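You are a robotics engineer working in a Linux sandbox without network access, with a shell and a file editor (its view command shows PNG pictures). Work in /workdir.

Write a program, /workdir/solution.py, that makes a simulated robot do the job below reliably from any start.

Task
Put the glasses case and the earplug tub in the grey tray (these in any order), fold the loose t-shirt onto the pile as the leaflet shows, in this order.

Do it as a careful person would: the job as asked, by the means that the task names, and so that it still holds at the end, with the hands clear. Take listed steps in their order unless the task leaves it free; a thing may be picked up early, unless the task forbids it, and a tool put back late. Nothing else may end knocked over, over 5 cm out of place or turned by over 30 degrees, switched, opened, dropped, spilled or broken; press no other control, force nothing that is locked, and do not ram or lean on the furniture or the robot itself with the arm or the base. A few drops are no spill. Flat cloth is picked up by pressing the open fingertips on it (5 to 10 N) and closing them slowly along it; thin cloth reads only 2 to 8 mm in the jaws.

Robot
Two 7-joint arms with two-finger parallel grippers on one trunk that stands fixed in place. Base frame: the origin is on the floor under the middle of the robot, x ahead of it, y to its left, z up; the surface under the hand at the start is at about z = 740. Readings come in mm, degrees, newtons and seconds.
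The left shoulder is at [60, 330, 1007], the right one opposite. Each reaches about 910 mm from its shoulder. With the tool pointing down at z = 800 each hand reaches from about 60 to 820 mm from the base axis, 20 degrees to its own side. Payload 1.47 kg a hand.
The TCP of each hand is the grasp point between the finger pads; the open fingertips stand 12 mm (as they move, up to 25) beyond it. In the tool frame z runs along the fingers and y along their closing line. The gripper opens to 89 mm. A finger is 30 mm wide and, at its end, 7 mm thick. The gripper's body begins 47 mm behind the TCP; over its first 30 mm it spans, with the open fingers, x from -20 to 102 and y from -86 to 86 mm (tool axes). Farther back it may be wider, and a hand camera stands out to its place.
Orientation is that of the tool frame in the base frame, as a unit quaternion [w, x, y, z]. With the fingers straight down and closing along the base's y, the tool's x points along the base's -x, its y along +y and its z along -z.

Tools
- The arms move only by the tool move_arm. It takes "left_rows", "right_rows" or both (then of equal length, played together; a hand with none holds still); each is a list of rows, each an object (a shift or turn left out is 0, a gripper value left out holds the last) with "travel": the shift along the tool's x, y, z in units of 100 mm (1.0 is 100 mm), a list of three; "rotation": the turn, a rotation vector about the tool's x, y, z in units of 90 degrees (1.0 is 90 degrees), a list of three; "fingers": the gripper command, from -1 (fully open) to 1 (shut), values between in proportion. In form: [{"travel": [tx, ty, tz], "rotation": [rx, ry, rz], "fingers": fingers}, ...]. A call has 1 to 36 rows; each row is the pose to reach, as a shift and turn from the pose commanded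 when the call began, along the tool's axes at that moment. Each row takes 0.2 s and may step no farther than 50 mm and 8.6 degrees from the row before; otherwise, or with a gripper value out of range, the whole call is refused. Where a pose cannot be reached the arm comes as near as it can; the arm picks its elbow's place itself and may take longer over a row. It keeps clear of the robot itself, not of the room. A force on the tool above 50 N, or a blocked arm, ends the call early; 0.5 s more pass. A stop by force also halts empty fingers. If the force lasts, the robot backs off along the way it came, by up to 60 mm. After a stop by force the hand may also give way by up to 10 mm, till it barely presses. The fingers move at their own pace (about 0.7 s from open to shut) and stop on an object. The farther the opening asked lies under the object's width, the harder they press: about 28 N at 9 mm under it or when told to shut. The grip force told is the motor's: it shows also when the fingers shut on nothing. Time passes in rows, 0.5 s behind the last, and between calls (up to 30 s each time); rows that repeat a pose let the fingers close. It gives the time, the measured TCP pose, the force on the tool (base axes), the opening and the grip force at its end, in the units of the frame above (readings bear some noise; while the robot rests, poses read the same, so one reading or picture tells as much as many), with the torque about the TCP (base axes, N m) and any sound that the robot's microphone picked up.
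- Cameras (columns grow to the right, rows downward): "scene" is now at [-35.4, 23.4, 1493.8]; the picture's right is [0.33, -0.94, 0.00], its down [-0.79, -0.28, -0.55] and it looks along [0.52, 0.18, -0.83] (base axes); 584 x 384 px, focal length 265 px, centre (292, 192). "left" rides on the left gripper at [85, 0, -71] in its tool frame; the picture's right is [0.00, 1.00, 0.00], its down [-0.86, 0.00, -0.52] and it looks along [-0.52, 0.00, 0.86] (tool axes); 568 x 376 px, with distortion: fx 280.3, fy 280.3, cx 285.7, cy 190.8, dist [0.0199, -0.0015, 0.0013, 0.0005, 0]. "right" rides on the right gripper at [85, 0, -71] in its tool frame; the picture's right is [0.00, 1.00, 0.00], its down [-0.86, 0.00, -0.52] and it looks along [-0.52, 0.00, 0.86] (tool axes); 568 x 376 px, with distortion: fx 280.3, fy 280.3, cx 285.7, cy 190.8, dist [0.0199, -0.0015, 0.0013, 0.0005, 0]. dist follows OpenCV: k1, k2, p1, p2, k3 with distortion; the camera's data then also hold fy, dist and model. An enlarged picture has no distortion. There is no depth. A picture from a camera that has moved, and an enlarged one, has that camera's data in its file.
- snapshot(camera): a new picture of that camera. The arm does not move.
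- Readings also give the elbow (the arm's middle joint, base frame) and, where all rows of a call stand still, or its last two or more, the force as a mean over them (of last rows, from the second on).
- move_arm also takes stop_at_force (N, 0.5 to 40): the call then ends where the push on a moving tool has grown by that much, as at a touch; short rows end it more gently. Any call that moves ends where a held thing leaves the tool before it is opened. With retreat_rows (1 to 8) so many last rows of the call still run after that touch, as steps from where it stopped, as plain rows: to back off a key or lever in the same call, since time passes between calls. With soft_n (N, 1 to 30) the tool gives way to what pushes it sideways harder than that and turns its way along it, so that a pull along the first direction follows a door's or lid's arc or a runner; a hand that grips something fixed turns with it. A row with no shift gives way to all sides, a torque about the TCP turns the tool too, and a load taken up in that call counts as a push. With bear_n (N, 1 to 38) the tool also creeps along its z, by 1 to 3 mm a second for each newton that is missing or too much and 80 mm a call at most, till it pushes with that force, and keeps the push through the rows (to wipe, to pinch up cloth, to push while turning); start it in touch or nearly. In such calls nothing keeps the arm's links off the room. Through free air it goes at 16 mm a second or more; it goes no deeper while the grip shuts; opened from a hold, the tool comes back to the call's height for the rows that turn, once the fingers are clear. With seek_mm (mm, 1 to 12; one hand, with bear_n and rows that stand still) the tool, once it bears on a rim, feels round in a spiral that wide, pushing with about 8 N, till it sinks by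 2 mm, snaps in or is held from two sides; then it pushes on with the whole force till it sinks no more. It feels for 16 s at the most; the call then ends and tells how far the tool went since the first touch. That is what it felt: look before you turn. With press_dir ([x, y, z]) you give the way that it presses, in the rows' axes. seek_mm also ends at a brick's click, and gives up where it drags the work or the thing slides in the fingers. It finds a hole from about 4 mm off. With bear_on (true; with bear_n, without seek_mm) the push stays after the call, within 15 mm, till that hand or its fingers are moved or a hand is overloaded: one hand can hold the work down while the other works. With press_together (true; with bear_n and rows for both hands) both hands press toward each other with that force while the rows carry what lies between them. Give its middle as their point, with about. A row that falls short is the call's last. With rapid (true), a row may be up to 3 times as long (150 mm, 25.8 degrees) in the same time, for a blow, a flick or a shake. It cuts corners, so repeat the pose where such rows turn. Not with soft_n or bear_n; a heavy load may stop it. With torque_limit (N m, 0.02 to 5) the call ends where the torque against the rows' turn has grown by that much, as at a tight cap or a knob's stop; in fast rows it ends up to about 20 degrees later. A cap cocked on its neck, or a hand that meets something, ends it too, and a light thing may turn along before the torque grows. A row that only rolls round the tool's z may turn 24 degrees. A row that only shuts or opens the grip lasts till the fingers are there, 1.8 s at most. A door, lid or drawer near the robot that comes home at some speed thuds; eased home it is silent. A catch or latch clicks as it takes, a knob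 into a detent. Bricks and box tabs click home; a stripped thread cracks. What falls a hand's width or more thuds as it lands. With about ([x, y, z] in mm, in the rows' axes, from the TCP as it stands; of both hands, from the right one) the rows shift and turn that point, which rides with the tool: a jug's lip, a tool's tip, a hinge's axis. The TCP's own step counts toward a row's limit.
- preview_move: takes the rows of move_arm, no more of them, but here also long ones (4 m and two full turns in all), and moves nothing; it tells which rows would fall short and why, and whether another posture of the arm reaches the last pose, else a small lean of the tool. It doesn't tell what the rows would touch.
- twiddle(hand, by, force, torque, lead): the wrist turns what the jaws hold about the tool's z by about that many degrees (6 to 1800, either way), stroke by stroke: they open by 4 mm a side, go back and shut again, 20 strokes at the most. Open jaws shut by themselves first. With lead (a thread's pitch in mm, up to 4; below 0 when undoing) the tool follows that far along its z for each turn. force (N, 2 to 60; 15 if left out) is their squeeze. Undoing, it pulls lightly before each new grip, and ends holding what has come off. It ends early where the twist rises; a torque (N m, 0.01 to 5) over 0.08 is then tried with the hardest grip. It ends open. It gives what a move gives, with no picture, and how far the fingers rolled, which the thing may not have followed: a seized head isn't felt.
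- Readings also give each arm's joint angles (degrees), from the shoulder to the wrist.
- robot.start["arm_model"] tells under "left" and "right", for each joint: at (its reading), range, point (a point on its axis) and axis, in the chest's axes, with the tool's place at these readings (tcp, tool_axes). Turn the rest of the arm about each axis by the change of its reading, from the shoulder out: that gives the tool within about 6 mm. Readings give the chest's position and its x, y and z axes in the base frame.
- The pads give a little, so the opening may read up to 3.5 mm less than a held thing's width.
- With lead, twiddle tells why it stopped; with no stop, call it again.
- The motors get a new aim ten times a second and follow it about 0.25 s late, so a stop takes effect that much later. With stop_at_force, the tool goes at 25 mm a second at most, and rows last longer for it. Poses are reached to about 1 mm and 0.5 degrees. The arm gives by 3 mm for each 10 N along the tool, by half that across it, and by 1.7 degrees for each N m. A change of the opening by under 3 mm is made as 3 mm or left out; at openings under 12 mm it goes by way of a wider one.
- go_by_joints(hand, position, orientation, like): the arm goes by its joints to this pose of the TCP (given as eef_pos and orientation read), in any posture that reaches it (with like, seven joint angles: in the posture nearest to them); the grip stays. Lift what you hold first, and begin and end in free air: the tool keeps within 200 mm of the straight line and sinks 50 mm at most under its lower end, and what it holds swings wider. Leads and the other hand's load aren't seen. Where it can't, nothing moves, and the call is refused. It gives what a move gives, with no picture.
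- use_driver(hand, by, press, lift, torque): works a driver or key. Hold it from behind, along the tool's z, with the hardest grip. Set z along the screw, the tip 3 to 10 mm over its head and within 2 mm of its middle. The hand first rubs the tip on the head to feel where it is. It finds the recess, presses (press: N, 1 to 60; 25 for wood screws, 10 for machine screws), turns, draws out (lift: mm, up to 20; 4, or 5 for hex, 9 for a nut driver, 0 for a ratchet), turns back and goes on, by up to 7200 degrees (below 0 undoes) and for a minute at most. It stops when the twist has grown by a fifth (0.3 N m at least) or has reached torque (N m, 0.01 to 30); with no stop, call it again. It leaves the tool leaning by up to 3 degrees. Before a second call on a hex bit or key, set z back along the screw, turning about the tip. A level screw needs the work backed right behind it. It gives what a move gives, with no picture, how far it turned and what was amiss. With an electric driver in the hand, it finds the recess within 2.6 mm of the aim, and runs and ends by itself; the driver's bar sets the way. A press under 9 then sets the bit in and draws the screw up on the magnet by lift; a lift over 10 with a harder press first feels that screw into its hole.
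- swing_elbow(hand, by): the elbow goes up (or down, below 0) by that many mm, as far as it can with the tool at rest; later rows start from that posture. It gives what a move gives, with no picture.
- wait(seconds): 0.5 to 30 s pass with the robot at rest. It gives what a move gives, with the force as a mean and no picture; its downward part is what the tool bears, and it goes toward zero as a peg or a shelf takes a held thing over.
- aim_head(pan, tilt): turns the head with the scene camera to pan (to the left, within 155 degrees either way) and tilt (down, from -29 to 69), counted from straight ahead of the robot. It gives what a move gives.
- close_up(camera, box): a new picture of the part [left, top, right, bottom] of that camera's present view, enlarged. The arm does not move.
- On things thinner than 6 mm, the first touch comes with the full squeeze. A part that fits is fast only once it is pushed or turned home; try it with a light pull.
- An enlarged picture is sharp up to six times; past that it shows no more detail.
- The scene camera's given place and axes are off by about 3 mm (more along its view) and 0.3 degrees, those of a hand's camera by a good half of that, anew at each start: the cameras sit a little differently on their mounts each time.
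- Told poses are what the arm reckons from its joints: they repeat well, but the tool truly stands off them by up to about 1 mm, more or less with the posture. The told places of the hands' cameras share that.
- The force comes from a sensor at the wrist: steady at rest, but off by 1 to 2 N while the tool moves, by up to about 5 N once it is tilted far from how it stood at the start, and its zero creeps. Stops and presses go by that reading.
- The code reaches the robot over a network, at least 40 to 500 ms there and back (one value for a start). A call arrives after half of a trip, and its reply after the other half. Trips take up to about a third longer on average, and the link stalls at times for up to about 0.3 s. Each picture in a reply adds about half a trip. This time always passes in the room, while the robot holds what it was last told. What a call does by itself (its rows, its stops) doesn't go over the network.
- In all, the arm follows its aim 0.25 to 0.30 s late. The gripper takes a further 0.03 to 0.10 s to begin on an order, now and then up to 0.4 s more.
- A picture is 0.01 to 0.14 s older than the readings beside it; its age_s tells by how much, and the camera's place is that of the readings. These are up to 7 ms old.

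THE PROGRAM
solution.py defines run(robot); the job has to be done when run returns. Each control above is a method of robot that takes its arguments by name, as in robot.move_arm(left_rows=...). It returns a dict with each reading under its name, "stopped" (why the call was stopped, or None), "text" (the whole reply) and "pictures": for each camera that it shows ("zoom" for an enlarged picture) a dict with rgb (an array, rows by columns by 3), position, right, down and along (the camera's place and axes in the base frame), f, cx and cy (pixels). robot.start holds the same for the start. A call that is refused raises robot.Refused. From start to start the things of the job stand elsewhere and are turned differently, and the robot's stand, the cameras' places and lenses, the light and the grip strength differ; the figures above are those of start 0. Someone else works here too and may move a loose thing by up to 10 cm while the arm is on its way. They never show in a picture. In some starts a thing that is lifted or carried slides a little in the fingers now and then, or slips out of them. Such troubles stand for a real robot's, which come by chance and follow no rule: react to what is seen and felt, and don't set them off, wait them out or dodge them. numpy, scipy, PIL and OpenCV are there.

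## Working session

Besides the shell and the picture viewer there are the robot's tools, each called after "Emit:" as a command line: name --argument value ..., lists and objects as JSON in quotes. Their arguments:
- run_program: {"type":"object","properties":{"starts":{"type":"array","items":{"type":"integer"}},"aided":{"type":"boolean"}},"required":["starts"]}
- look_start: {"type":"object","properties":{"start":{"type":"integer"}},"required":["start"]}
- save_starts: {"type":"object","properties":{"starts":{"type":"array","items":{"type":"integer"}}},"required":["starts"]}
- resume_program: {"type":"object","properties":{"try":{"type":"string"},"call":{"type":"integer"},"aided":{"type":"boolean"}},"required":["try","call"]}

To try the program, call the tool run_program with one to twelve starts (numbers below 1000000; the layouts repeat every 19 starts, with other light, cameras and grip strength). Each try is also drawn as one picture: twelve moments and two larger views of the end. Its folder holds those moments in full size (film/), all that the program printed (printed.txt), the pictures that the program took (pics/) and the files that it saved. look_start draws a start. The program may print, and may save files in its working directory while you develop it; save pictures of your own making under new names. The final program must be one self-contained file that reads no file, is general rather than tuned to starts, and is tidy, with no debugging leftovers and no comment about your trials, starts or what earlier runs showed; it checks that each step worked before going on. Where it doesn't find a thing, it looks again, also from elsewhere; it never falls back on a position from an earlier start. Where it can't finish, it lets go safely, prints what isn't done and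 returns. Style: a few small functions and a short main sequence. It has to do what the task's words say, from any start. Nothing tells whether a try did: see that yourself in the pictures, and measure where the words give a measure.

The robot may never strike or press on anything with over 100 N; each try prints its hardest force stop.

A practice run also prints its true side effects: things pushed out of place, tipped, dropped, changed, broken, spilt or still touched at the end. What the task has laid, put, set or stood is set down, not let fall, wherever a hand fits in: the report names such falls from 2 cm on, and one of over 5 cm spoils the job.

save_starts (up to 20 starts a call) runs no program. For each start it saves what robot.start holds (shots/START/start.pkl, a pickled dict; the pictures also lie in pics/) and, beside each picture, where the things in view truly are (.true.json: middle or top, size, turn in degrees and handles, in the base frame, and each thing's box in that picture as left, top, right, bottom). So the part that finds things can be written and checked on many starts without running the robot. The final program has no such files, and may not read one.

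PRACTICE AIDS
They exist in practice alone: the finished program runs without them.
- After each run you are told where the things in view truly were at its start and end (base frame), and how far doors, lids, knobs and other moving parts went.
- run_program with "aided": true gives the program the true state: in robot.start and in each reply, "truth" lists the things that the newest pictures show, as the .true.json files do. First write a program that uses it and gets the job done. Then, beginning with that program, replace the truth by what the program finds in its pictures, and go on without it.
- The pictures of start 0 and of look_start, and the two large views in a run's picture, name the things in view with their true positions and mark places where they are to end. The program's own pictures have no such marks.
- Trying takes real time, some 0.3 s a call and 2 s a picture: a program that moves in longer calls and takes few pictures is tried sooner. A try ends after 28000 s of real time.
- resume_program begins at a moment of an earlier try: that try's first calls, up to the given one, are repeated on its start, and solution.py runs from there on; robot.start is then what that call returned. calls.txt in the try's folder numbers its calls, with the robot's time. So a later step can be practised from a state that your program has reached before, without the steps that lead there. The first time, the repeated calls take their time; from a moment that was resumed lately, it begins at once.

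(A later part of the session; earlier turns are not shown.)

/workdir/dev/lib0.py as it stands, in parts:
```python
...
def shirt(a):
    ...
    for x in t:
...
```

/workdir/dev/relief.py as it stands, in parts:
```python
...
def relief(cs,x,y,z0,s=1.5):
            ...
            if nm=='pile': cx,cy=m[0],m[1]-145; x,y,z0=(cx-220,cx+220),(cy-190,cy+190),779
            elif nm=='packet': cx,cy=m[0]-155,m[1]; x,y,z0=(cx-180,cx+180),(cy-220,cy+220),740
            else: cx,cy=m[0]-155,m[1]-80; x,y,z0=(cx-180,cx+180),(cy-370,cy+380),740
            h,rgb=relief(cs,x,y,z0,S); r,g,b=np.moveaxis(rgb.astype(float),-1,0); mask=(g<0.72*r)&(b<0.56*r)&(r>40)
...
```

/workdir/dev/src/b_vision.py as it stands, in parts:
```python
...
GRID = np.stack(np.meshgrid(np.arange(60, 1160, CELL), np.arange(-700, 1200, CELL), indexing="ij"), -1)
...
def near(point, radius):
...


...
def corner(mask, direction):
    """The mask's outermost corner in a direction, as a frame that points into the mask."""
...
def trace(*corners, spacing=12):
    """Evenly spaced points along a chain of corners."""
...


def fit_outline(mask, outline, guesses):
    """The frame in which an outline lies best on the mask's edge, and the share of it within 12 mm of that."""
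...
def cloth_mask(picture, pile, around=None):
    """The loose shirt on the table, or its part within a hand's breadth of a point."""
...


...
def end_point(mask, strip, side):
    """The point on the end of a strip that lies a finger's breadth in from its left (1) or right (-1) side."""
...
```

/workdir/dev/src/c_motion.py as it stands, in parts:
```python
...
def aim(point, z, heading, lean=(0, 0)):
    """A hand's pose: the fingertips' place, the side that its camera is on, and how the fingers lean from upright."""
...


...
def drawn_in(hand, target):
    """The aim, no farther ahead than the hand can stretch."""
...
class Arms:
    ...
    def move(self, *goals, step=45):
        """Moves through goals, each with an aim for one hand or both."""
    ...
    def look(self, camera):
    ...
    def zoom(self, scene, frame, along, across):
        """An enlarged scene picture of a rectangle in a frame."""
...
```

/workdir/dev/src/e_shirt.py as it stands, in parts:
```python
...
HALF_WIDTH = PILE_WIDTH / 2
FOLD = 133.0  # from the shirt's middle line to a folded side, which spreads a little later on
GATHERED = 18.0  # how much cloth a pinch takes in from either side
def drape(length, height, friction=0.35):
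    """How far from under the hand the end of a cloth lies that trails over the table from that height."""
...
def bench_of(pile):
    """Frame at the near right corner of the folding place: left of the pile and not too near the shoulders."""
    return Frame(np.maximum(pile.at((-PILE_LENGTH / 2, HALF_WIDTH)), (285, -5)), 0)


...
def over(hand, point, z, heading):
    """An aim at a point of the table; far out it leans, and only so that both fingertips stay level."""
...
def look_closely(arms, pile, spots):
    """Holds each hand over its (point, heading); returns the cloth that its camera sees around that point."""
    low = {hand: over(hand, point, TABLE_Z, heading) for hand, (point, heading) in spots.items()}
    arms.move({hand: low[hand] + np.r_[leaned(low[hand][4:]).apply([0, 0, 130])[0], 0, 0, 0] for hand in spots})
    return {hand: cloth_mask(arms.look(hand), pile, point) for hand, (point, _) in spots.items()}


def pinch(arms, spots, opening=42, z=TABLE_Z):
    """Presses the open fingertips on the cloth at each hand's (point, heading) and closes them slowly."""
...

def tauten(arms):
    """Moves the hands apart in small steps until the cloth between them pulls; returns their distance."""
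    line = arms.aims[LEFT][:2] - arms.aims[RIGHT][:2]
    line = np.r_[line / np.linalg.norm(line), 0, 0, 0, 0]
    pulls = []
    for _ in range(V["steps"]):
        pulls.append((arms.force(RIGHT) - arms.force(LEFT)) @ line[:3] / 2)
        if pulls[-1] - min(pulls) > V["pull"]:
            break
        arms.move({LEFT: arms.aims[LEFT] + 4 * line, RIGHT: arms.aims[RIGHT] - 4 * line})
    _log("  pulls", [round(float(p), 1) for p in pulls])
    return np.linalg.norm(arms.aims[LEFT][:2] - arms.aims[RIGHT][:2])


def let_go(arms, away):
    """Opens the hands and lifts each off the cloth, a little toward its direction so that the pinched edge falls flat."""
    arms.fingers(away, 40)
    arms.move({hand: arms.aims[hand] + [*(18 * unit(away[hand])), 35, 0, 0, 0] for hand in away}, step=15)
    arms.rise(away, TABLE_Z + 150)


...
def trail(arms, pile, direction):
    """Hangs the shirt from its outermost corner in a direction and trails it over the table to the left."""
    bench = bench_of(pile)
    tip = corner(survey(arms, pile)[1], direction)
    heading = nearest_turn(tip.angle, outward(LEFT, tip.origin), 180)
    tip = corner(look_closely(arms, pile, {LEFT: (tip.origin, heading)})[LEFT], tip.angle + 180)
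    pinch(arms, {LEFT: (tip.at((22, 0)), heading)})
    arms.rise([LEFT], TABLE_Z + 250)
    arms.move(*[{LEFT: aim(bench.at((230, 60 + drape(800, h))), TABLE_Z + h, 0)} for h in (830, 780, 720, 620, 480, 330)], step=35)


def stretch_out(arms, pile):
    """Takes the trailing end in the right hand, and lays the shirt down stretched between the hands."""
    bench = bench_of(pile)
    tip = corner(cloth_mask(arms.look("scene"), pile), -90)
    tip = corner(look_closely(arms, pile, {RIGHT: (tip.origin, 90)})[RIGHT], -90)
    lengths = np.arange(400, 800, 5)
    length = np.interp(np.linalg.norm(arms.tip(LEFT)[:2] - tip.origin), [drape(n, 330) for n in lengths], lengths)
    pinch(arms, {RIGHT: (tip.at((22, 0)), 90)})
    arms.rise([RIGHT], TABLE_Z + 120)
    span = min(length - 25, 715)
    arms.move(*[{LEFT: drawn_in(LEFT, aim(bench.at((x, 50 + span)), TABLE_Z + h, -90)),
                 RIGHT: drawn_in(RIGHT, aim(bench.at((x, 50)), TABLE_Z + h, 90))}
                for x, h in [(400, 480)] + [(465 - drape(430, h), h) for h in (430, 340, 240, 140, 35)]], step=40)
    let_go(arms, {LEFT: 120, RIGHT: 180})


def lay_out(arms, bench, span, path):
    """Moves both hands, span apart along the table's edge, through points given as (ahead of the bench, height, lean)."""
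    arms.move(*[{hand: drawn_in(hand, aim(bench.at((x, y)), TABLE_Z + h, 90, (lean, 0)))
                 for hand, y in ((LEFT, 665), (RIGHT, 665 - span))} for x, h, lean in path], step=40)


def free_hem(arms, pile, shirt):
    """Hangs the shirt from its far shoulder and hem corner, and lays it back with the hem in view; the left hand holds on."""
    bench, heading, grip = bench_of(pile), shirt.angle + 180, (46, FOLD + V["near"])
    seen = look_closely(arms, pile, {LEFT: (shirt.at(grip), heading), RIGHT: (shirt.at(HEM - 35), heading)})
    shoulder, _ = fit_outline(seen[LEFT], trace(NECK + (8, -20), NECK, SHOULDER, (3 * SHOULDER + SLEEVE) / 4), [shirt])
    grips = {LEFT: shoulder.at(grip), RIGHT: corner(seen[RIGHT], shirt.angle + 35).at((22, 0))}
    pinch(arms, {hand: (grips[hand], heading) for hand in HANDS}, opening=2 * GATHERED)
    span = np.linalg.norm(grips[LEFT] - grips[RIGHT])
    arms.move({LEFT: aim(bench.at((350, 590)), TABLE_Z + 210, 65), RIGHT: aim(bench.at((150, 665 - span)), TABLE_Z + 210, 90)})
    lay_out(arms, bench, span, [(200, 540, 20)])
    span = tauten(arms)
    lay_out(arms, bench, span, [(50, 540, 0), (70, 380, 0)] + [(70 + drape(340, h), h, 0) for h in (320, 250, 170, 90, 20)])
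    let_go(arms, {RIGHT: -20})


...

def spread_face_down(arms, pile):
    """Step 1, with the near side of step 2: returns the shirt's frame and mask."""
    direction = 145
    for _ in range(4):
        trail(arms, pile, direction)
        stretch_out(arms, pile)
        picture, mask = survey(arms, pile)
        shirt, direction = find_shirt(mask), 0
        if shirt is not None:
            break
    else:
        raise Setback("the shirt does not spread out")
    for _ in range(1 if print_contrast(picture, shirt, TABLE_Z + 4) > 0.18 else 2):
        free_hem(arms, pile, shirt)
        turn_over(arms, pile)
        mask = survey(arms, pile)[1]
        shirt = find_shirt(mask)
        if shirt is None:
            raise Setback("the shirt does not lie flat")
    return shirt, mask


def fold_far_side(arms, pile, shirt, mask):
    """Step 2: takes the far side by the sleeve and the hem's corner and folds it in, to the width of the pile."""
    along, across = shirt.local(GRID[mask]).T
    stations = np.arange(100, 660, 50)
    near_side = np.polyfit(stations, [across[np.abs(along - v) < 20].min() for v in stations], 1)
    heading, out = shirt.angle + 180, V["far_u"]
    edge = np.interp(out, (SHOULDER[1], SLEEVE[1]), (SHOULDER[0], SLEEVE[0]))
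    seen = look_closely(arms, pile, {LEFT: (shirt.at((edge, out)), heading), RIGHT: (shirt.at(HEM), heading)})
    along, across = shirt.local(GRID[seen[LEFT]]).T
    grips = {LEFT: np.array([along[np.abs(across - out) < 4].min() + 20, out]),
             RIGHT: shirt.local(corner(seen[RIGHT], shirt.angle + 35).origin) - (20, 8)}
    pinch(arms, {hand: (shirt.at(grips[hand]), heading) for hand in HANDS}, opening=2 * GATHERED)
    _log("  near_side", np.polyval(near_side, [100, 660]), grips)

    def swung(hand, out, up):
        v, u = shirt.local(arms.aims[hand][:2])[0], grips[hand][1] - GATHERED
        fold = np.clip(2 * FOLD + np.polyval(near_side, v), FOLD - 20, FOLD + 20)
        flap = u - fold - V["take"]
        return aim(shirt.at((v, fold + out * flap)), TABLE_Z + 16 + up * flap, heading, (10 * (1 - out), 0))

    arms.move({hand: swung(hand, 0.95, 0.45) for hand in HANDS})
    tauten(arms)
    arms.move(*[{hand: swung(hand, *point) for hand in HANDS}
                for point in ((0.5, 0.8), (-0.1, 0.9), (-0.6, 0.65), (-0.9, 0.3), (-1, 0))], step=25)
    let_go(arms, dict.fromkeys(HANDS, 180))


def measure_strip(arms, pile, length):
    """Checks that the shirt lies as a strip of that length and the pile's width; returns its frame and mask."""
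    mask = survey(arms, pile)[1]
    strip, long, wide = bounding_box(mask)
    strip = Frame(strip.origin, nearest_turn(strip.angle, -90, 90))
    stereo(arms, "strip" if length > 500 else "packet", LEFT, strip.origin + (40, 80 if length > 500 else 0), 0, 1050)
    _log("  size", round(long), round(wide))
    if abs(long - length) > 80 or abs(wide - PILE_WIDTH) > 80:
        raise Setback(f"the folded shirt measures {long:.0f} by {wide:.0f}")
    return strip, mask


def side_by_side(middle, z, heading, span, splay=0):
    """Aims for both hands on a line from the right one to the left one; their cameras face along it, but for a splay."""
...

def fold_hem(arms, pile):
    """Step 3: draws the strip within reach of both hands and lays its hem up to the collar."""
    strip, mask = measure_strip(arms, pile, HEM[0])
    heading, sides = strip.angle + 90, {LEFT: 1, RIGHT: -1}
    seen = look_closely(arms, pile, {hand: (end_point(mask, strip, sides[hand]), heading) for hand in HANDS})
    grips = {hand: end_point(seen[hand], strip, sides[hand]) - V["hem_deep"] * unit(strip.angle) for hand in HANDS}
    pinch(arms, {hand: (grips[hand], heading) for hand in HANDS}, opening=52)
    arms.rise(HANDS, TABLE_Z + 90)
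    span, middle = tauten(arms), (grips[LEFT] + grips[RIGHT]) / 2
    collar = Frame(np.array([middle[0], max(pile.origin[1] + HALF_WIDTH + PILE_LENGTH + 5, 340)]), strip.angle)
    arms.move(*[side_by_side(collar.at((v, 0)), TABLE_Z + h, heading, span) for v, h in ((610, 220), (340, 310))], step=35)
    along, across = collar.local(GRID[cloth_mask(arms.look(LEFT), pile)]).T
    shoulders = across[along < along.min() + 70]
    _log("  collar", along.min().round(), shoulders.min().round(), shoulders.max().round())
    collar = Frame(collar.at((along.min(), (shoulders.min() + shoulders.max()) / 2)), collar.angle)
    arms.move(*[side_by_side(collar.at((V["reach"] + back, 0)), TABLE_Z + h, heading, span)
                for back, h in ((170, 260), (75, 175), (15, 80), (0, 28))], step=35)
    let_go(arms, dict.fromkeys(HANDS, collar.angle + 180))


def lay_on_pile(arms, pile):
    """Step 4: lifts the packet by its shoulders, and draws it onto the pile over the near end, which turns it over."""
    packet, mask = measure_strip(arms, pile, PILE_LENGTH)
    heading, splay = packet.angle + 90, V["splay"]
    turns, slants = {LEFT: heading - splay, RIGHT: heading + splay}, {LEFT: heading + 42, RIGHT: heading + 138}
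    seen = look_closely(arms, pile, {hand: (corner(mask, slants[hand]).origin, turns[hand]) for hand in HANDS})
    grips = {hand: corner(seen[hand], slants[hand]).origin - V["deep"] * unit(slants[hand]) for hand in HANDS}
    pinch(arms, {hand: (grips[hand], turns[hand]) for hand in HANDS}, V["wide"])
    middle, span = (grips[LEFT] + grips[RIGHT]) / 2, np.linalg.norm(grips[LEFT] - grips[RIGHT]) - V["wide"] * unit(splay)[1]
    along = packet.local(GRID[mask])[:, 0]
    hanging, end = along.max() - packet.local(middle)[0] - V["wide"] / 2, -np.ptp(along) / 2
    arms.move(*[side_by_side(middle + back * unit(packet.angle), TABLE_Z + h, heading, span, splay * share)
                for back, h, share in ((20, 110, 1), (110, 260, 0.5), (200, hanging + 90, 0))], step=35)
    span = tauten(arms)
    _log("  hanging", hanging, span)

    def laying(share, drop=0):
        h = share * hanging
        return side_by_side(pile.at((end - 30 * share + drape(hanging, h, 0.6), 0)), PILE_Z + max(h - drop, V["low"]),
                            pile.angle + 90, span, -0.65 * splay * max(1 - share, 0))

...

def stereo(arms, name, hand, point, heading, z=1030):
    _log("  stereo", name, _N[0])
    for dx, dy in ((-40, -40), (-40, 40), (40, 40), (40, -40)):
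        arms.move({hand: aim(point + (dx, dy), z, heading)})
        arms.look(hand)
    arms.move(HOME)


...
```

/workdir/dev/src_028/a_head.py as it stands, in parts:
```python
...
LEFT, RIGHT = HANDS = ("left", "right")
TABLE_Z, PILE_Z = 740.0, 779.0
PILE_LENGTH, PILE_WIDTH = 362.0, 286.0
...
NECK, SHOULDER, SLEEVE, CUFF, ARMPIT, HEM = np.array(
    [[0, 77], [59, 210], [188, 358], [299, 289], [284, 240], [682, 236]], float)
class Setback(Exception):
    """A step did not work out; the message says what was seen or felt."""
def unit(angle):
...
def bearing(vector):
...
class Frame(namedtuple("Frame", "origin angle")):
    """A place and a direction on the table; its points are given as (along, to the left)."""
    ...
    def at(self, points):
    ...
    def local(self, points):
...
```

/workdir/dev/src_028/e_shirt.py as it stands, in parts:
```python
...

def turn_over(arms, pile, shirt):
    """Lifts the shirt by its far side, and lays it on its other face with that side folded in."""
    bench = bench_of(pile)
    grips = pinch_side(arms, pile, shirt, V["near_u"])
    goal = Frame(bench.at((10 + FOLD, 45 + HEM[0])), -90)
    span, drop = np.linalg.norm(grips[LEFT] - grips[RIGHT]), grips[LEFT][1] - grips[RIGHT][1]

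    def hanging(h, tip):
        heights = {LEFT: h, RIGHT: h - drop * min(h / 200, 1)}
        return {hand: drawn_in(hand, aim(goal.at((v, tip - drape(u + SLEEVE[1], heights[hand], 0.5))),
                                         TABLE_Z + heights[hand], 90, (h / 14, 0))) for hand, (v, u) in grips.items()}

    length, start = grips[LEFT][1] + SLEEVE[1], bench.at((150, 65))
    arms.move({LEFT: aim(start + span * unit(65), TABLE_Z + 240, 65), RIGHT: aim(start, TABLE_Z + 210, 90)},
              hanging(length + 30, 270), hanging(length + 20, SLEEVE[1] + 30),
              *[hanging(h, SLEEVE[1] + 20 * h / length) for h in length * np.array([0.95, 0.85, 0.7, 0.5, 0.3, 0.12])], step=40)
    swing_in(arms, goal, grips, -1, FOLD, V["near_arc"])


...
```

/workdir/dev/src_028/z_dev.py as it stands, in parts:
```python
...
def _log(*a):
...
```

View /tmp/a.png

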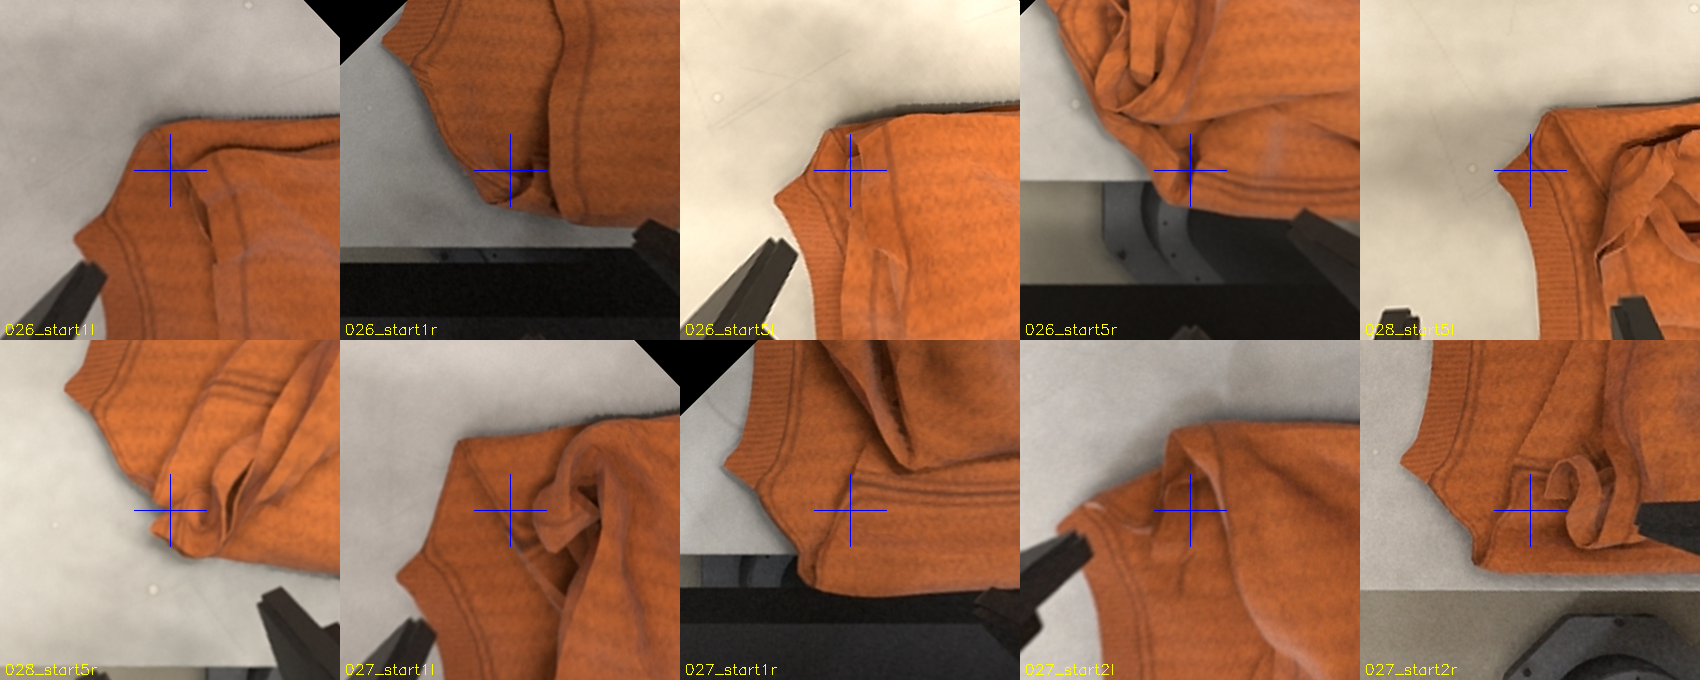

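```bash
cd /workdir; python3 dev/hand.py 029 free_hem 14,1,2,5,10 left,right 0 0.6 105 743; cp /tmp/a.png /tmp/c.png; python3 dev/stages.py 029 turn_over 14,1,5,10 1.0
```

```text
(no output)
```

View /tmp/c.png

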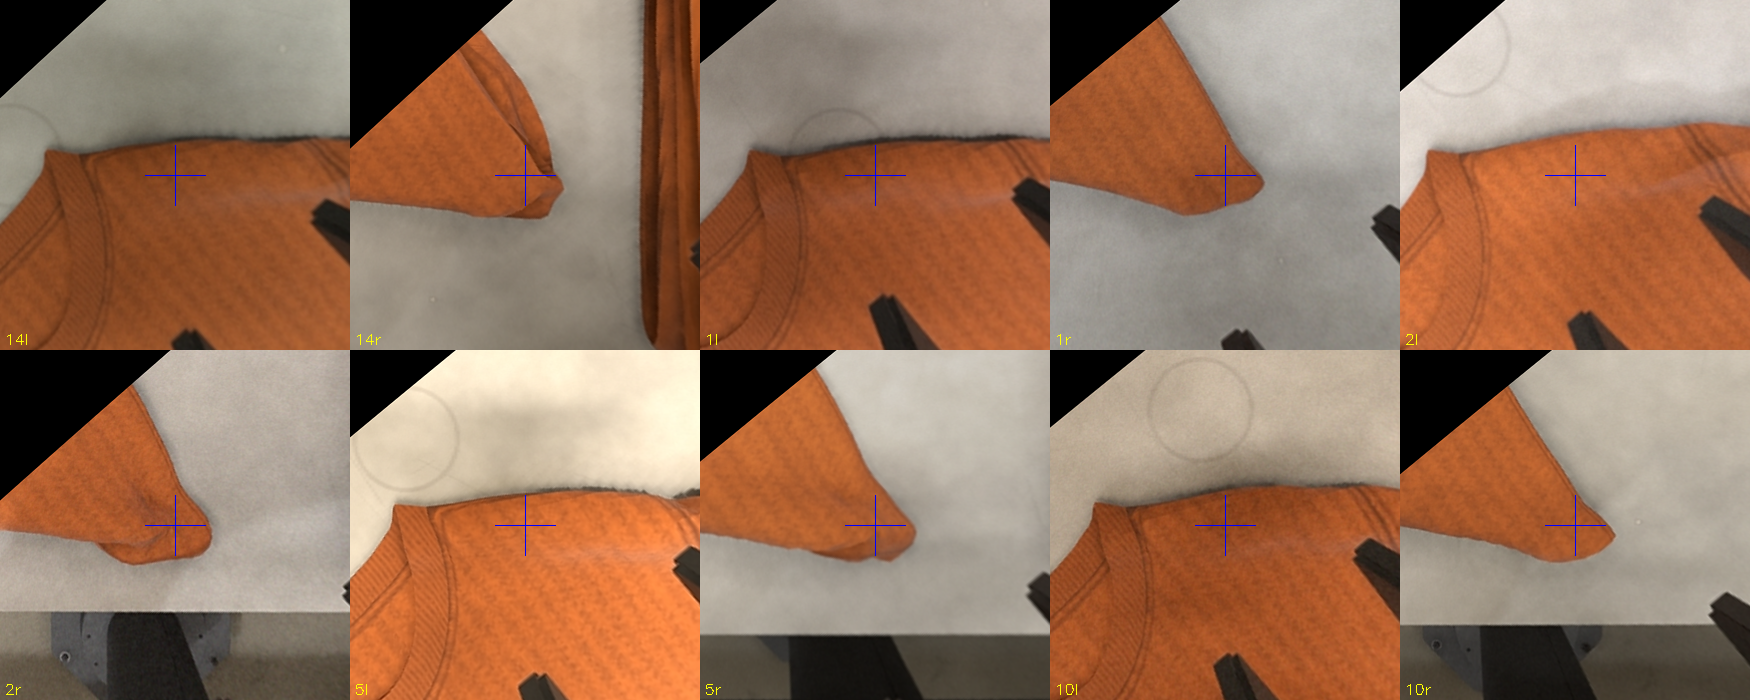

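View /tmp/a.png

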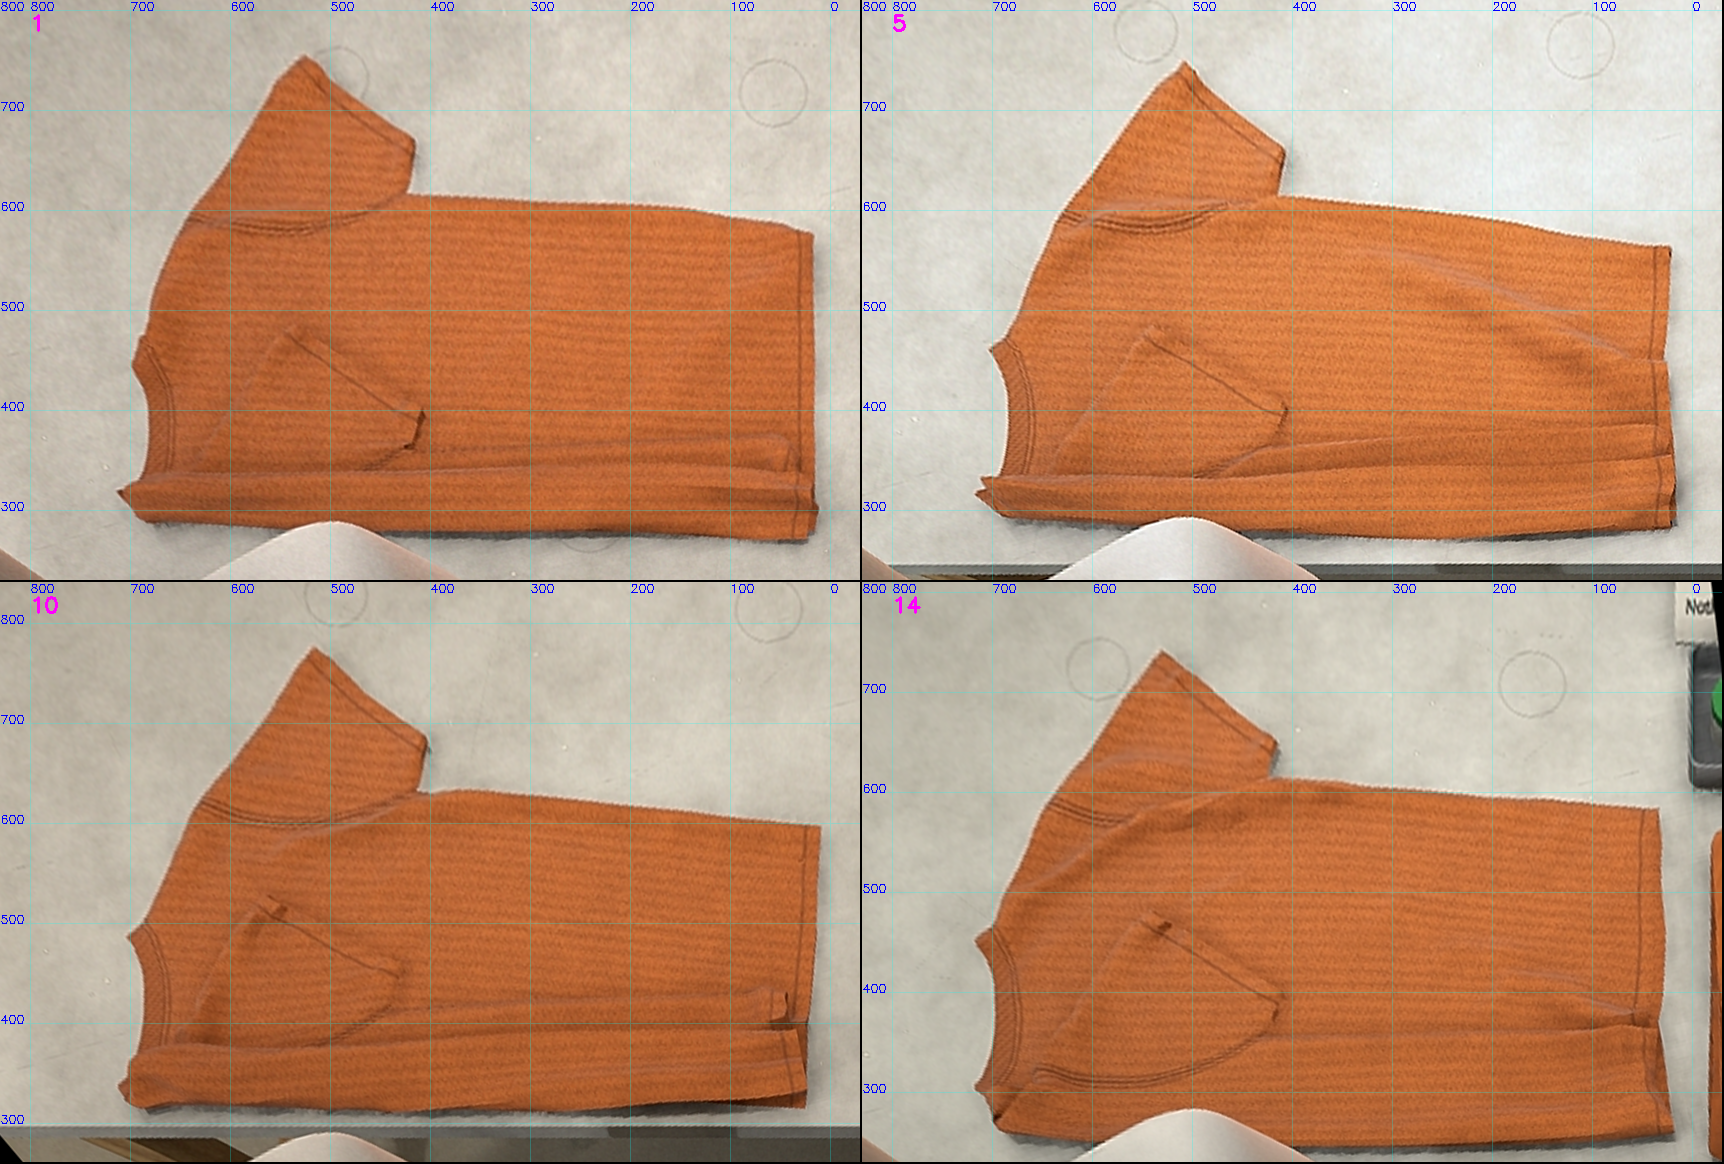

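```bash
cd /workdir; cp -r dev/src dev/src_029; python3 - <<'E'
p='dev/src/e_shirt.py'; s=open(p).read()
s=s.replace("return Frame(np.maximum(pile.at((-PILE_LENGTH / 2, HALF_WIDTH)), (285, -5)), 0)","return Frame(np.clip(pile.at((15 - PILE_LENGTH / 2, HALF_WIDTH)), (300, -5), (375, 100)), 0)")
a=s.index('def tauten'); b=s.index('def let_go'); s=s[:a]+s[b:]
s=s.replace('''def let_go(arms, away):''','''def let_go(arms, away, slide=18):''').replace("18 * unit(away[hand])","slide * unit(away[hand])")
s=s.replace('''    low = {hand: over(hand, point, TABLE_Z, heading)''','''    if len(spots) > 1 and np.linalg.norm(spots[LEFT][0] - spots[RIGHT][0]) < 180:
        raise Setback("the cloth is too narrow for both hands")
    low = {hand: over(hand, point, TABLE_Z, heading)''')
s=s.replace("bench.at((230, 60 + drape(800, h)))","bench.at((215, 60 + drape(800, h)))").replace("for x, h in [(400, 480)] + [(465 - drape(430, h), h)","for x, h in [(400, 480)] + [(455 - drape(430, h), h)")
a=s.index('def lay_out'); b=s.index('def spread_face_down')
s=s[:a]+'''def abreast(bench, span, left, right, turned=90):
    """Aims for both hands, span apart along the table's edge, each given as (ahead of the bench, height, lean)."""
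    return {hand: drawn_in(hand, aim(bench.at((x, y)), TABLE_Z + h, heading, (lean, 0)))
            for hand, (x, h, lean), y, heading in ((LEFT, left, 690, 90), (RIGHT, right, 690 - span, turned))}


def turn_over(arms, pile, shirt):
    """Hangs the shirt from its far shoulder and hem corner, and lays it on its other face with that side folded in."""
    bench, heading, grip = bench_of(pile), shirt.angle + 180, (49, V["u"])
    seen = look_closely(arms, pile, {LEFT: (shirt.at(grip), heading), RIGHT: (shirt.at(HEM - 35), heading)})
    shoulder, _ = fit_outline(seen[LEFT], trace(NECK + (8, -20), NECK, SHOULDER, (3 * SHOULDER + SLEEVE) / 4), [shirt])
    grips = {LEFT: shoulder.at(grip), RIGHT: corner(seen[RIGHT], shirt.angle + 35).at((22, 0))}
    pinch(arms, {hand: (grips[hand], heading) for hand in HANDS}, opening=2 * GATHERED)
    span = V["span"]
    arms.move({LEFT: aim(bench.at((340, 620)), TABLE_Z + 210, 65), RIGHT: aim(bench.at((140, 90)), TABLE_Z + 230, 90)})
    path = [(545, 525, 45), (535, 490, 45), (465, 455, 40), (400, 375, 35), (320, 330, 30), (200, 230, 25), (110, 130, 25), (65, 50, 25), (55, 20, 25), (30, 13, 25)]
    if V["near"] == "b":
        hem = [(545, 595, 30), (535, 560, 30), (465, 525, 30), (400, 445, 25), (320, 400, 20), (200, 300, 15), (110, 200, 5), (V["over"], 110, 0), (V["over"] + 15, 65, -10), (85, 20, -20)]
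        arms.move(abreast(bench, span - 4, (400, 540, 35), (400, 610, 25)),
                  *[abreast(bench, span - 4, *pair) for pair in zip(path, hem)], step=40)
        let_go(arms, {LEFT: 170, RIGHT: 0}, 28)
        return
    arms.move(*[abreast(bench, span, point, point) for point in [(200, 540, 20), (40, 540, 0), (55, 380, 0)] +
                [(55 + drape(340, h), h, 0) for h in (320, 250, 170, 90, 20)]], step=40)
    let_go(arms, {RIGHT: 0})
    flap = HEM[1] - FOLD - 5
    released = arms.aims[RIGHT][:2]
    mask = look_closely(arms, pile, {RIGHT: (released - (60, 0), 0)})[RIGHT]
    tip = corner(mask, -45).origin
    ring = GRID[mask & near(tip, flap + 3) & ~near(tip, flap - 3)]
    edge = ring[np.argmin(ring[:, 1])]
    _log("  repinch", released, tip, edge)
    pinch(arms, {RIGHT: (edge + (0, 8), 0)}, opening=50)
    span = arms.aims[LEFT][1] - arms.aims[RIGHT][1] - 8
    arms.move(*[abreast(bench, span, point, point, 0) for point in [(330, 120, 0), (330, 535, 30)] + path], step=40)
    let_go(arms, {LEFT: 170, RIGHT: -135}, 28)


'''+s[b:]
s=s.replace('''        free_hem(arms, pile, shirt)
        turn_over(arms, pile)
''','''        turn_over(arms, pile, shirt)
''')
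s=s.replace('''        v, u = shirt.local(arms.aims[hand][:2])[0], grips[hand][1] - GATHERED
''','''        v, u = grips[hand] + (V["taut"] * (-0.7 if hand == LEFT else 0.3), -GATHERED)
''')
s=s.replace('''    arms.move({hand: swung(hand, 0.95, 0.45) for hand in HANDS})
    tauten(arms)
''','').replace("for point in ((0.5, 0.8), (-0.1, 0.9), (-0.6, 0.65), (-0.9, 0.3), (-1, 0))]","for point in ((0.95, 0.45), (0.5, 0.8), (-0.1, 0.9), (-0.6, 0.6), (-0.8, 0.15), (-1, 0))]")
a=s.index('def fold_hem'); b=s.index('def stereo')
s=s[:a]+'''def fold_hem(arms, pile):
    """Step 3: draws the strip within reach of both hands and lays its hem up to the collar."""
    strip, mask = measure_strip(arms, pile, HEM[0])
    heading, sides = strip.angle + 90, {LEFT: 1, RIGHT: -1}
    seen = look_closely(arms, pile, {hand: (end_point(mask, strip, sides[hand]), heading) for hand in HANDS})
    grips = {hand: end_point(seen[hand], strip, sides[hand]) - V["hem_deep"] * unit(strip.angle) for hand in HANDS}
    pinch(arms, {hand: (grips[hand], heading) for hand in HANDS}, opening=48)
    span = np.linalg.norm(grips[LEFT] - grips[RIGHT]) + V["hem_taut"]
    goal = np.array([bench_of(pile).origin[0] + FOLD + 8, max(pile.origin[1] + HALF_WIDTH + PILE_LENGTH, 335)])
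    arms.move(side_by_side((grips[LEFT] + grips[RIGHT]) / 2, TABLE_Z + 90, heading, span),
              *[side_by_side(goal - (0, v), TABLE_Z + h, 0, span) for v, h in ((600, 220), (340, 310))], step=35)
    cloth = GRID[cloth_mask(arms.look(LEFT), pile)]
    shoulders = cloth[cloth[:, 1] > cloth[:, 1].max() - 90, 0]
    collar = np.array([(shoulders.min() + shoulders.max()) / 2, cloth[:, 1].max()])
    _log("  collar", collar - goal, np.ptp(shoulders))
    collar = Frame(collar, bearing(goal - (0, 450) - collar))
    arms.move(*[side_by_side(collar.at((V["reach"] + back, 0)), TABLE_Z + h, collar.angle + 90, span)
                for back, h in ((170, 260), (85, 165), (45, 80), (30, 34), (0, 25))], step=35)
    let_go(arms, dict.fromkeys(HANDS, collar.angle + 180), 25)


def lay_on_pile(arms, pile):
    """Step 4: lifts the packet by its shoulders, and draws it onto the pile over the near end, which turns it over."""
    packet, mask = measure_strip(arms, pile, PILE_LENGTH)
    heading, splay = packet.angle + 90, 45
    turns, slants = {LEFT: heading - splay, RIGHT: heading + splay}, {LEFT: heading + 47, RIGHT: heading + 133}
    seen = look_closely(arms, pile, {hand: (corner(mask, slants[hand]).origin, turns[hand]) for hand in HANDS})
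    grips = {hand: corner(seen[hand], slants[hand]).origin - V["deep"] * unit(slants[hand]) for hand in HANDS}
    pinch(arms, {hand: (grips[hand], turns[hand]) for hand in HANDS}, V["wide"])
    middle, span = (grips[LEFT] + grips[RIGHT]) / 2, np.linalg.norm(grips[LEFT] - grips[RIGHT]) - V["narrow"]
    along = packet.local(GRID[mask])[:, 0]
    hanging, end = along.max() - packet.local(middle)[0] - 0.35 * V["wide"], -np.ptp(along) / 2 - 5
    arms.move(*[side_by_side(middle + back * unit(packet.angle), TABLE_Z + h, heading, span, splay * max(share, V["rev"]))
                for back, h, share in ((20, 110, 1), (110, 260, 0.5), (200, hanging + 90, 0))], step=35)
    _log("  hanging", hanging, span)

    def laying(x, h):
        return side_by_side(pile.at((end + x, 0)), PILE_Z + h, pile.angle + 90, span,
                            splay * (1 if V["rev"] > 0 else V["rev"] * max(1 - h / hanging, 0)))

    arms.move(side_by_side(pile.at((-90, 130)), PILE_Z + hanging + 55, heading + 55, span, splay * max(V["rev"], 0)),
              laying(-30, hanging + 45), step=30)
    arms.zoom(arms.look("scene"), pile, (-240, 260), (-200, 200))
    arms.move(laying(-30, hanging - 25), *[laying(drape(hanging, h, 0.6) - 25, h) for h in hanging * np.array([0.85, 0.7, 0.5, 0.3, 0.12])],
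              laying(hanging, V["low"]), step=20)
    arms.zoom(arms.look("scene"), pile, (-240, 260), (-200, 200))
    let_go(arms, dict.fromkeys(HANDS, 0), 22)


'''+s[b:]
s=s.replace("strip.origin + (40, 80 if length > 500 else 0), 0, 1050)","strip.origin + (65, 20 if length > 500 else 0), 0, 1100)")
open(p,'w').write(s)
p='dev/relief.py'; s=open(p).read()
s=s.replace("cx,cy=m[0]-155,m[1];","cx,cy=m[0]-150,m[1];").replace("cx,cy=m[0]-155,m[1]-80;","cx,cy=m[0]-150,m[1]-20;")
open(p,'w').write(s)
E
cat > dev/variants.py <<'E'

V=dict(near="b",u=150,span=612,over=60,far_u=275,take=10,taut=24,hem_deep=5,hem_taut=4,reach=80,deep=22,wide=62,narrow=15,rev=1,low=22)
N=dict(near="n"); O=dict(over=30); R=dict(rev=-0.65); W=dict(deep=28,wide=76,narrow=22); H=dict(hem_deep=12,reach=88,hem_taut=12)
VARIANTS={0:{},1:O|R,2:W|H,13:O|W|R,17:H|R,5:O|W|H,3:dict(span=622)|R,8:N,4:N|W|R|H,6:N|R|H,10:N|W,14:N|H}
E
python3 dev/build.py dev
```

```text
918 lines
```

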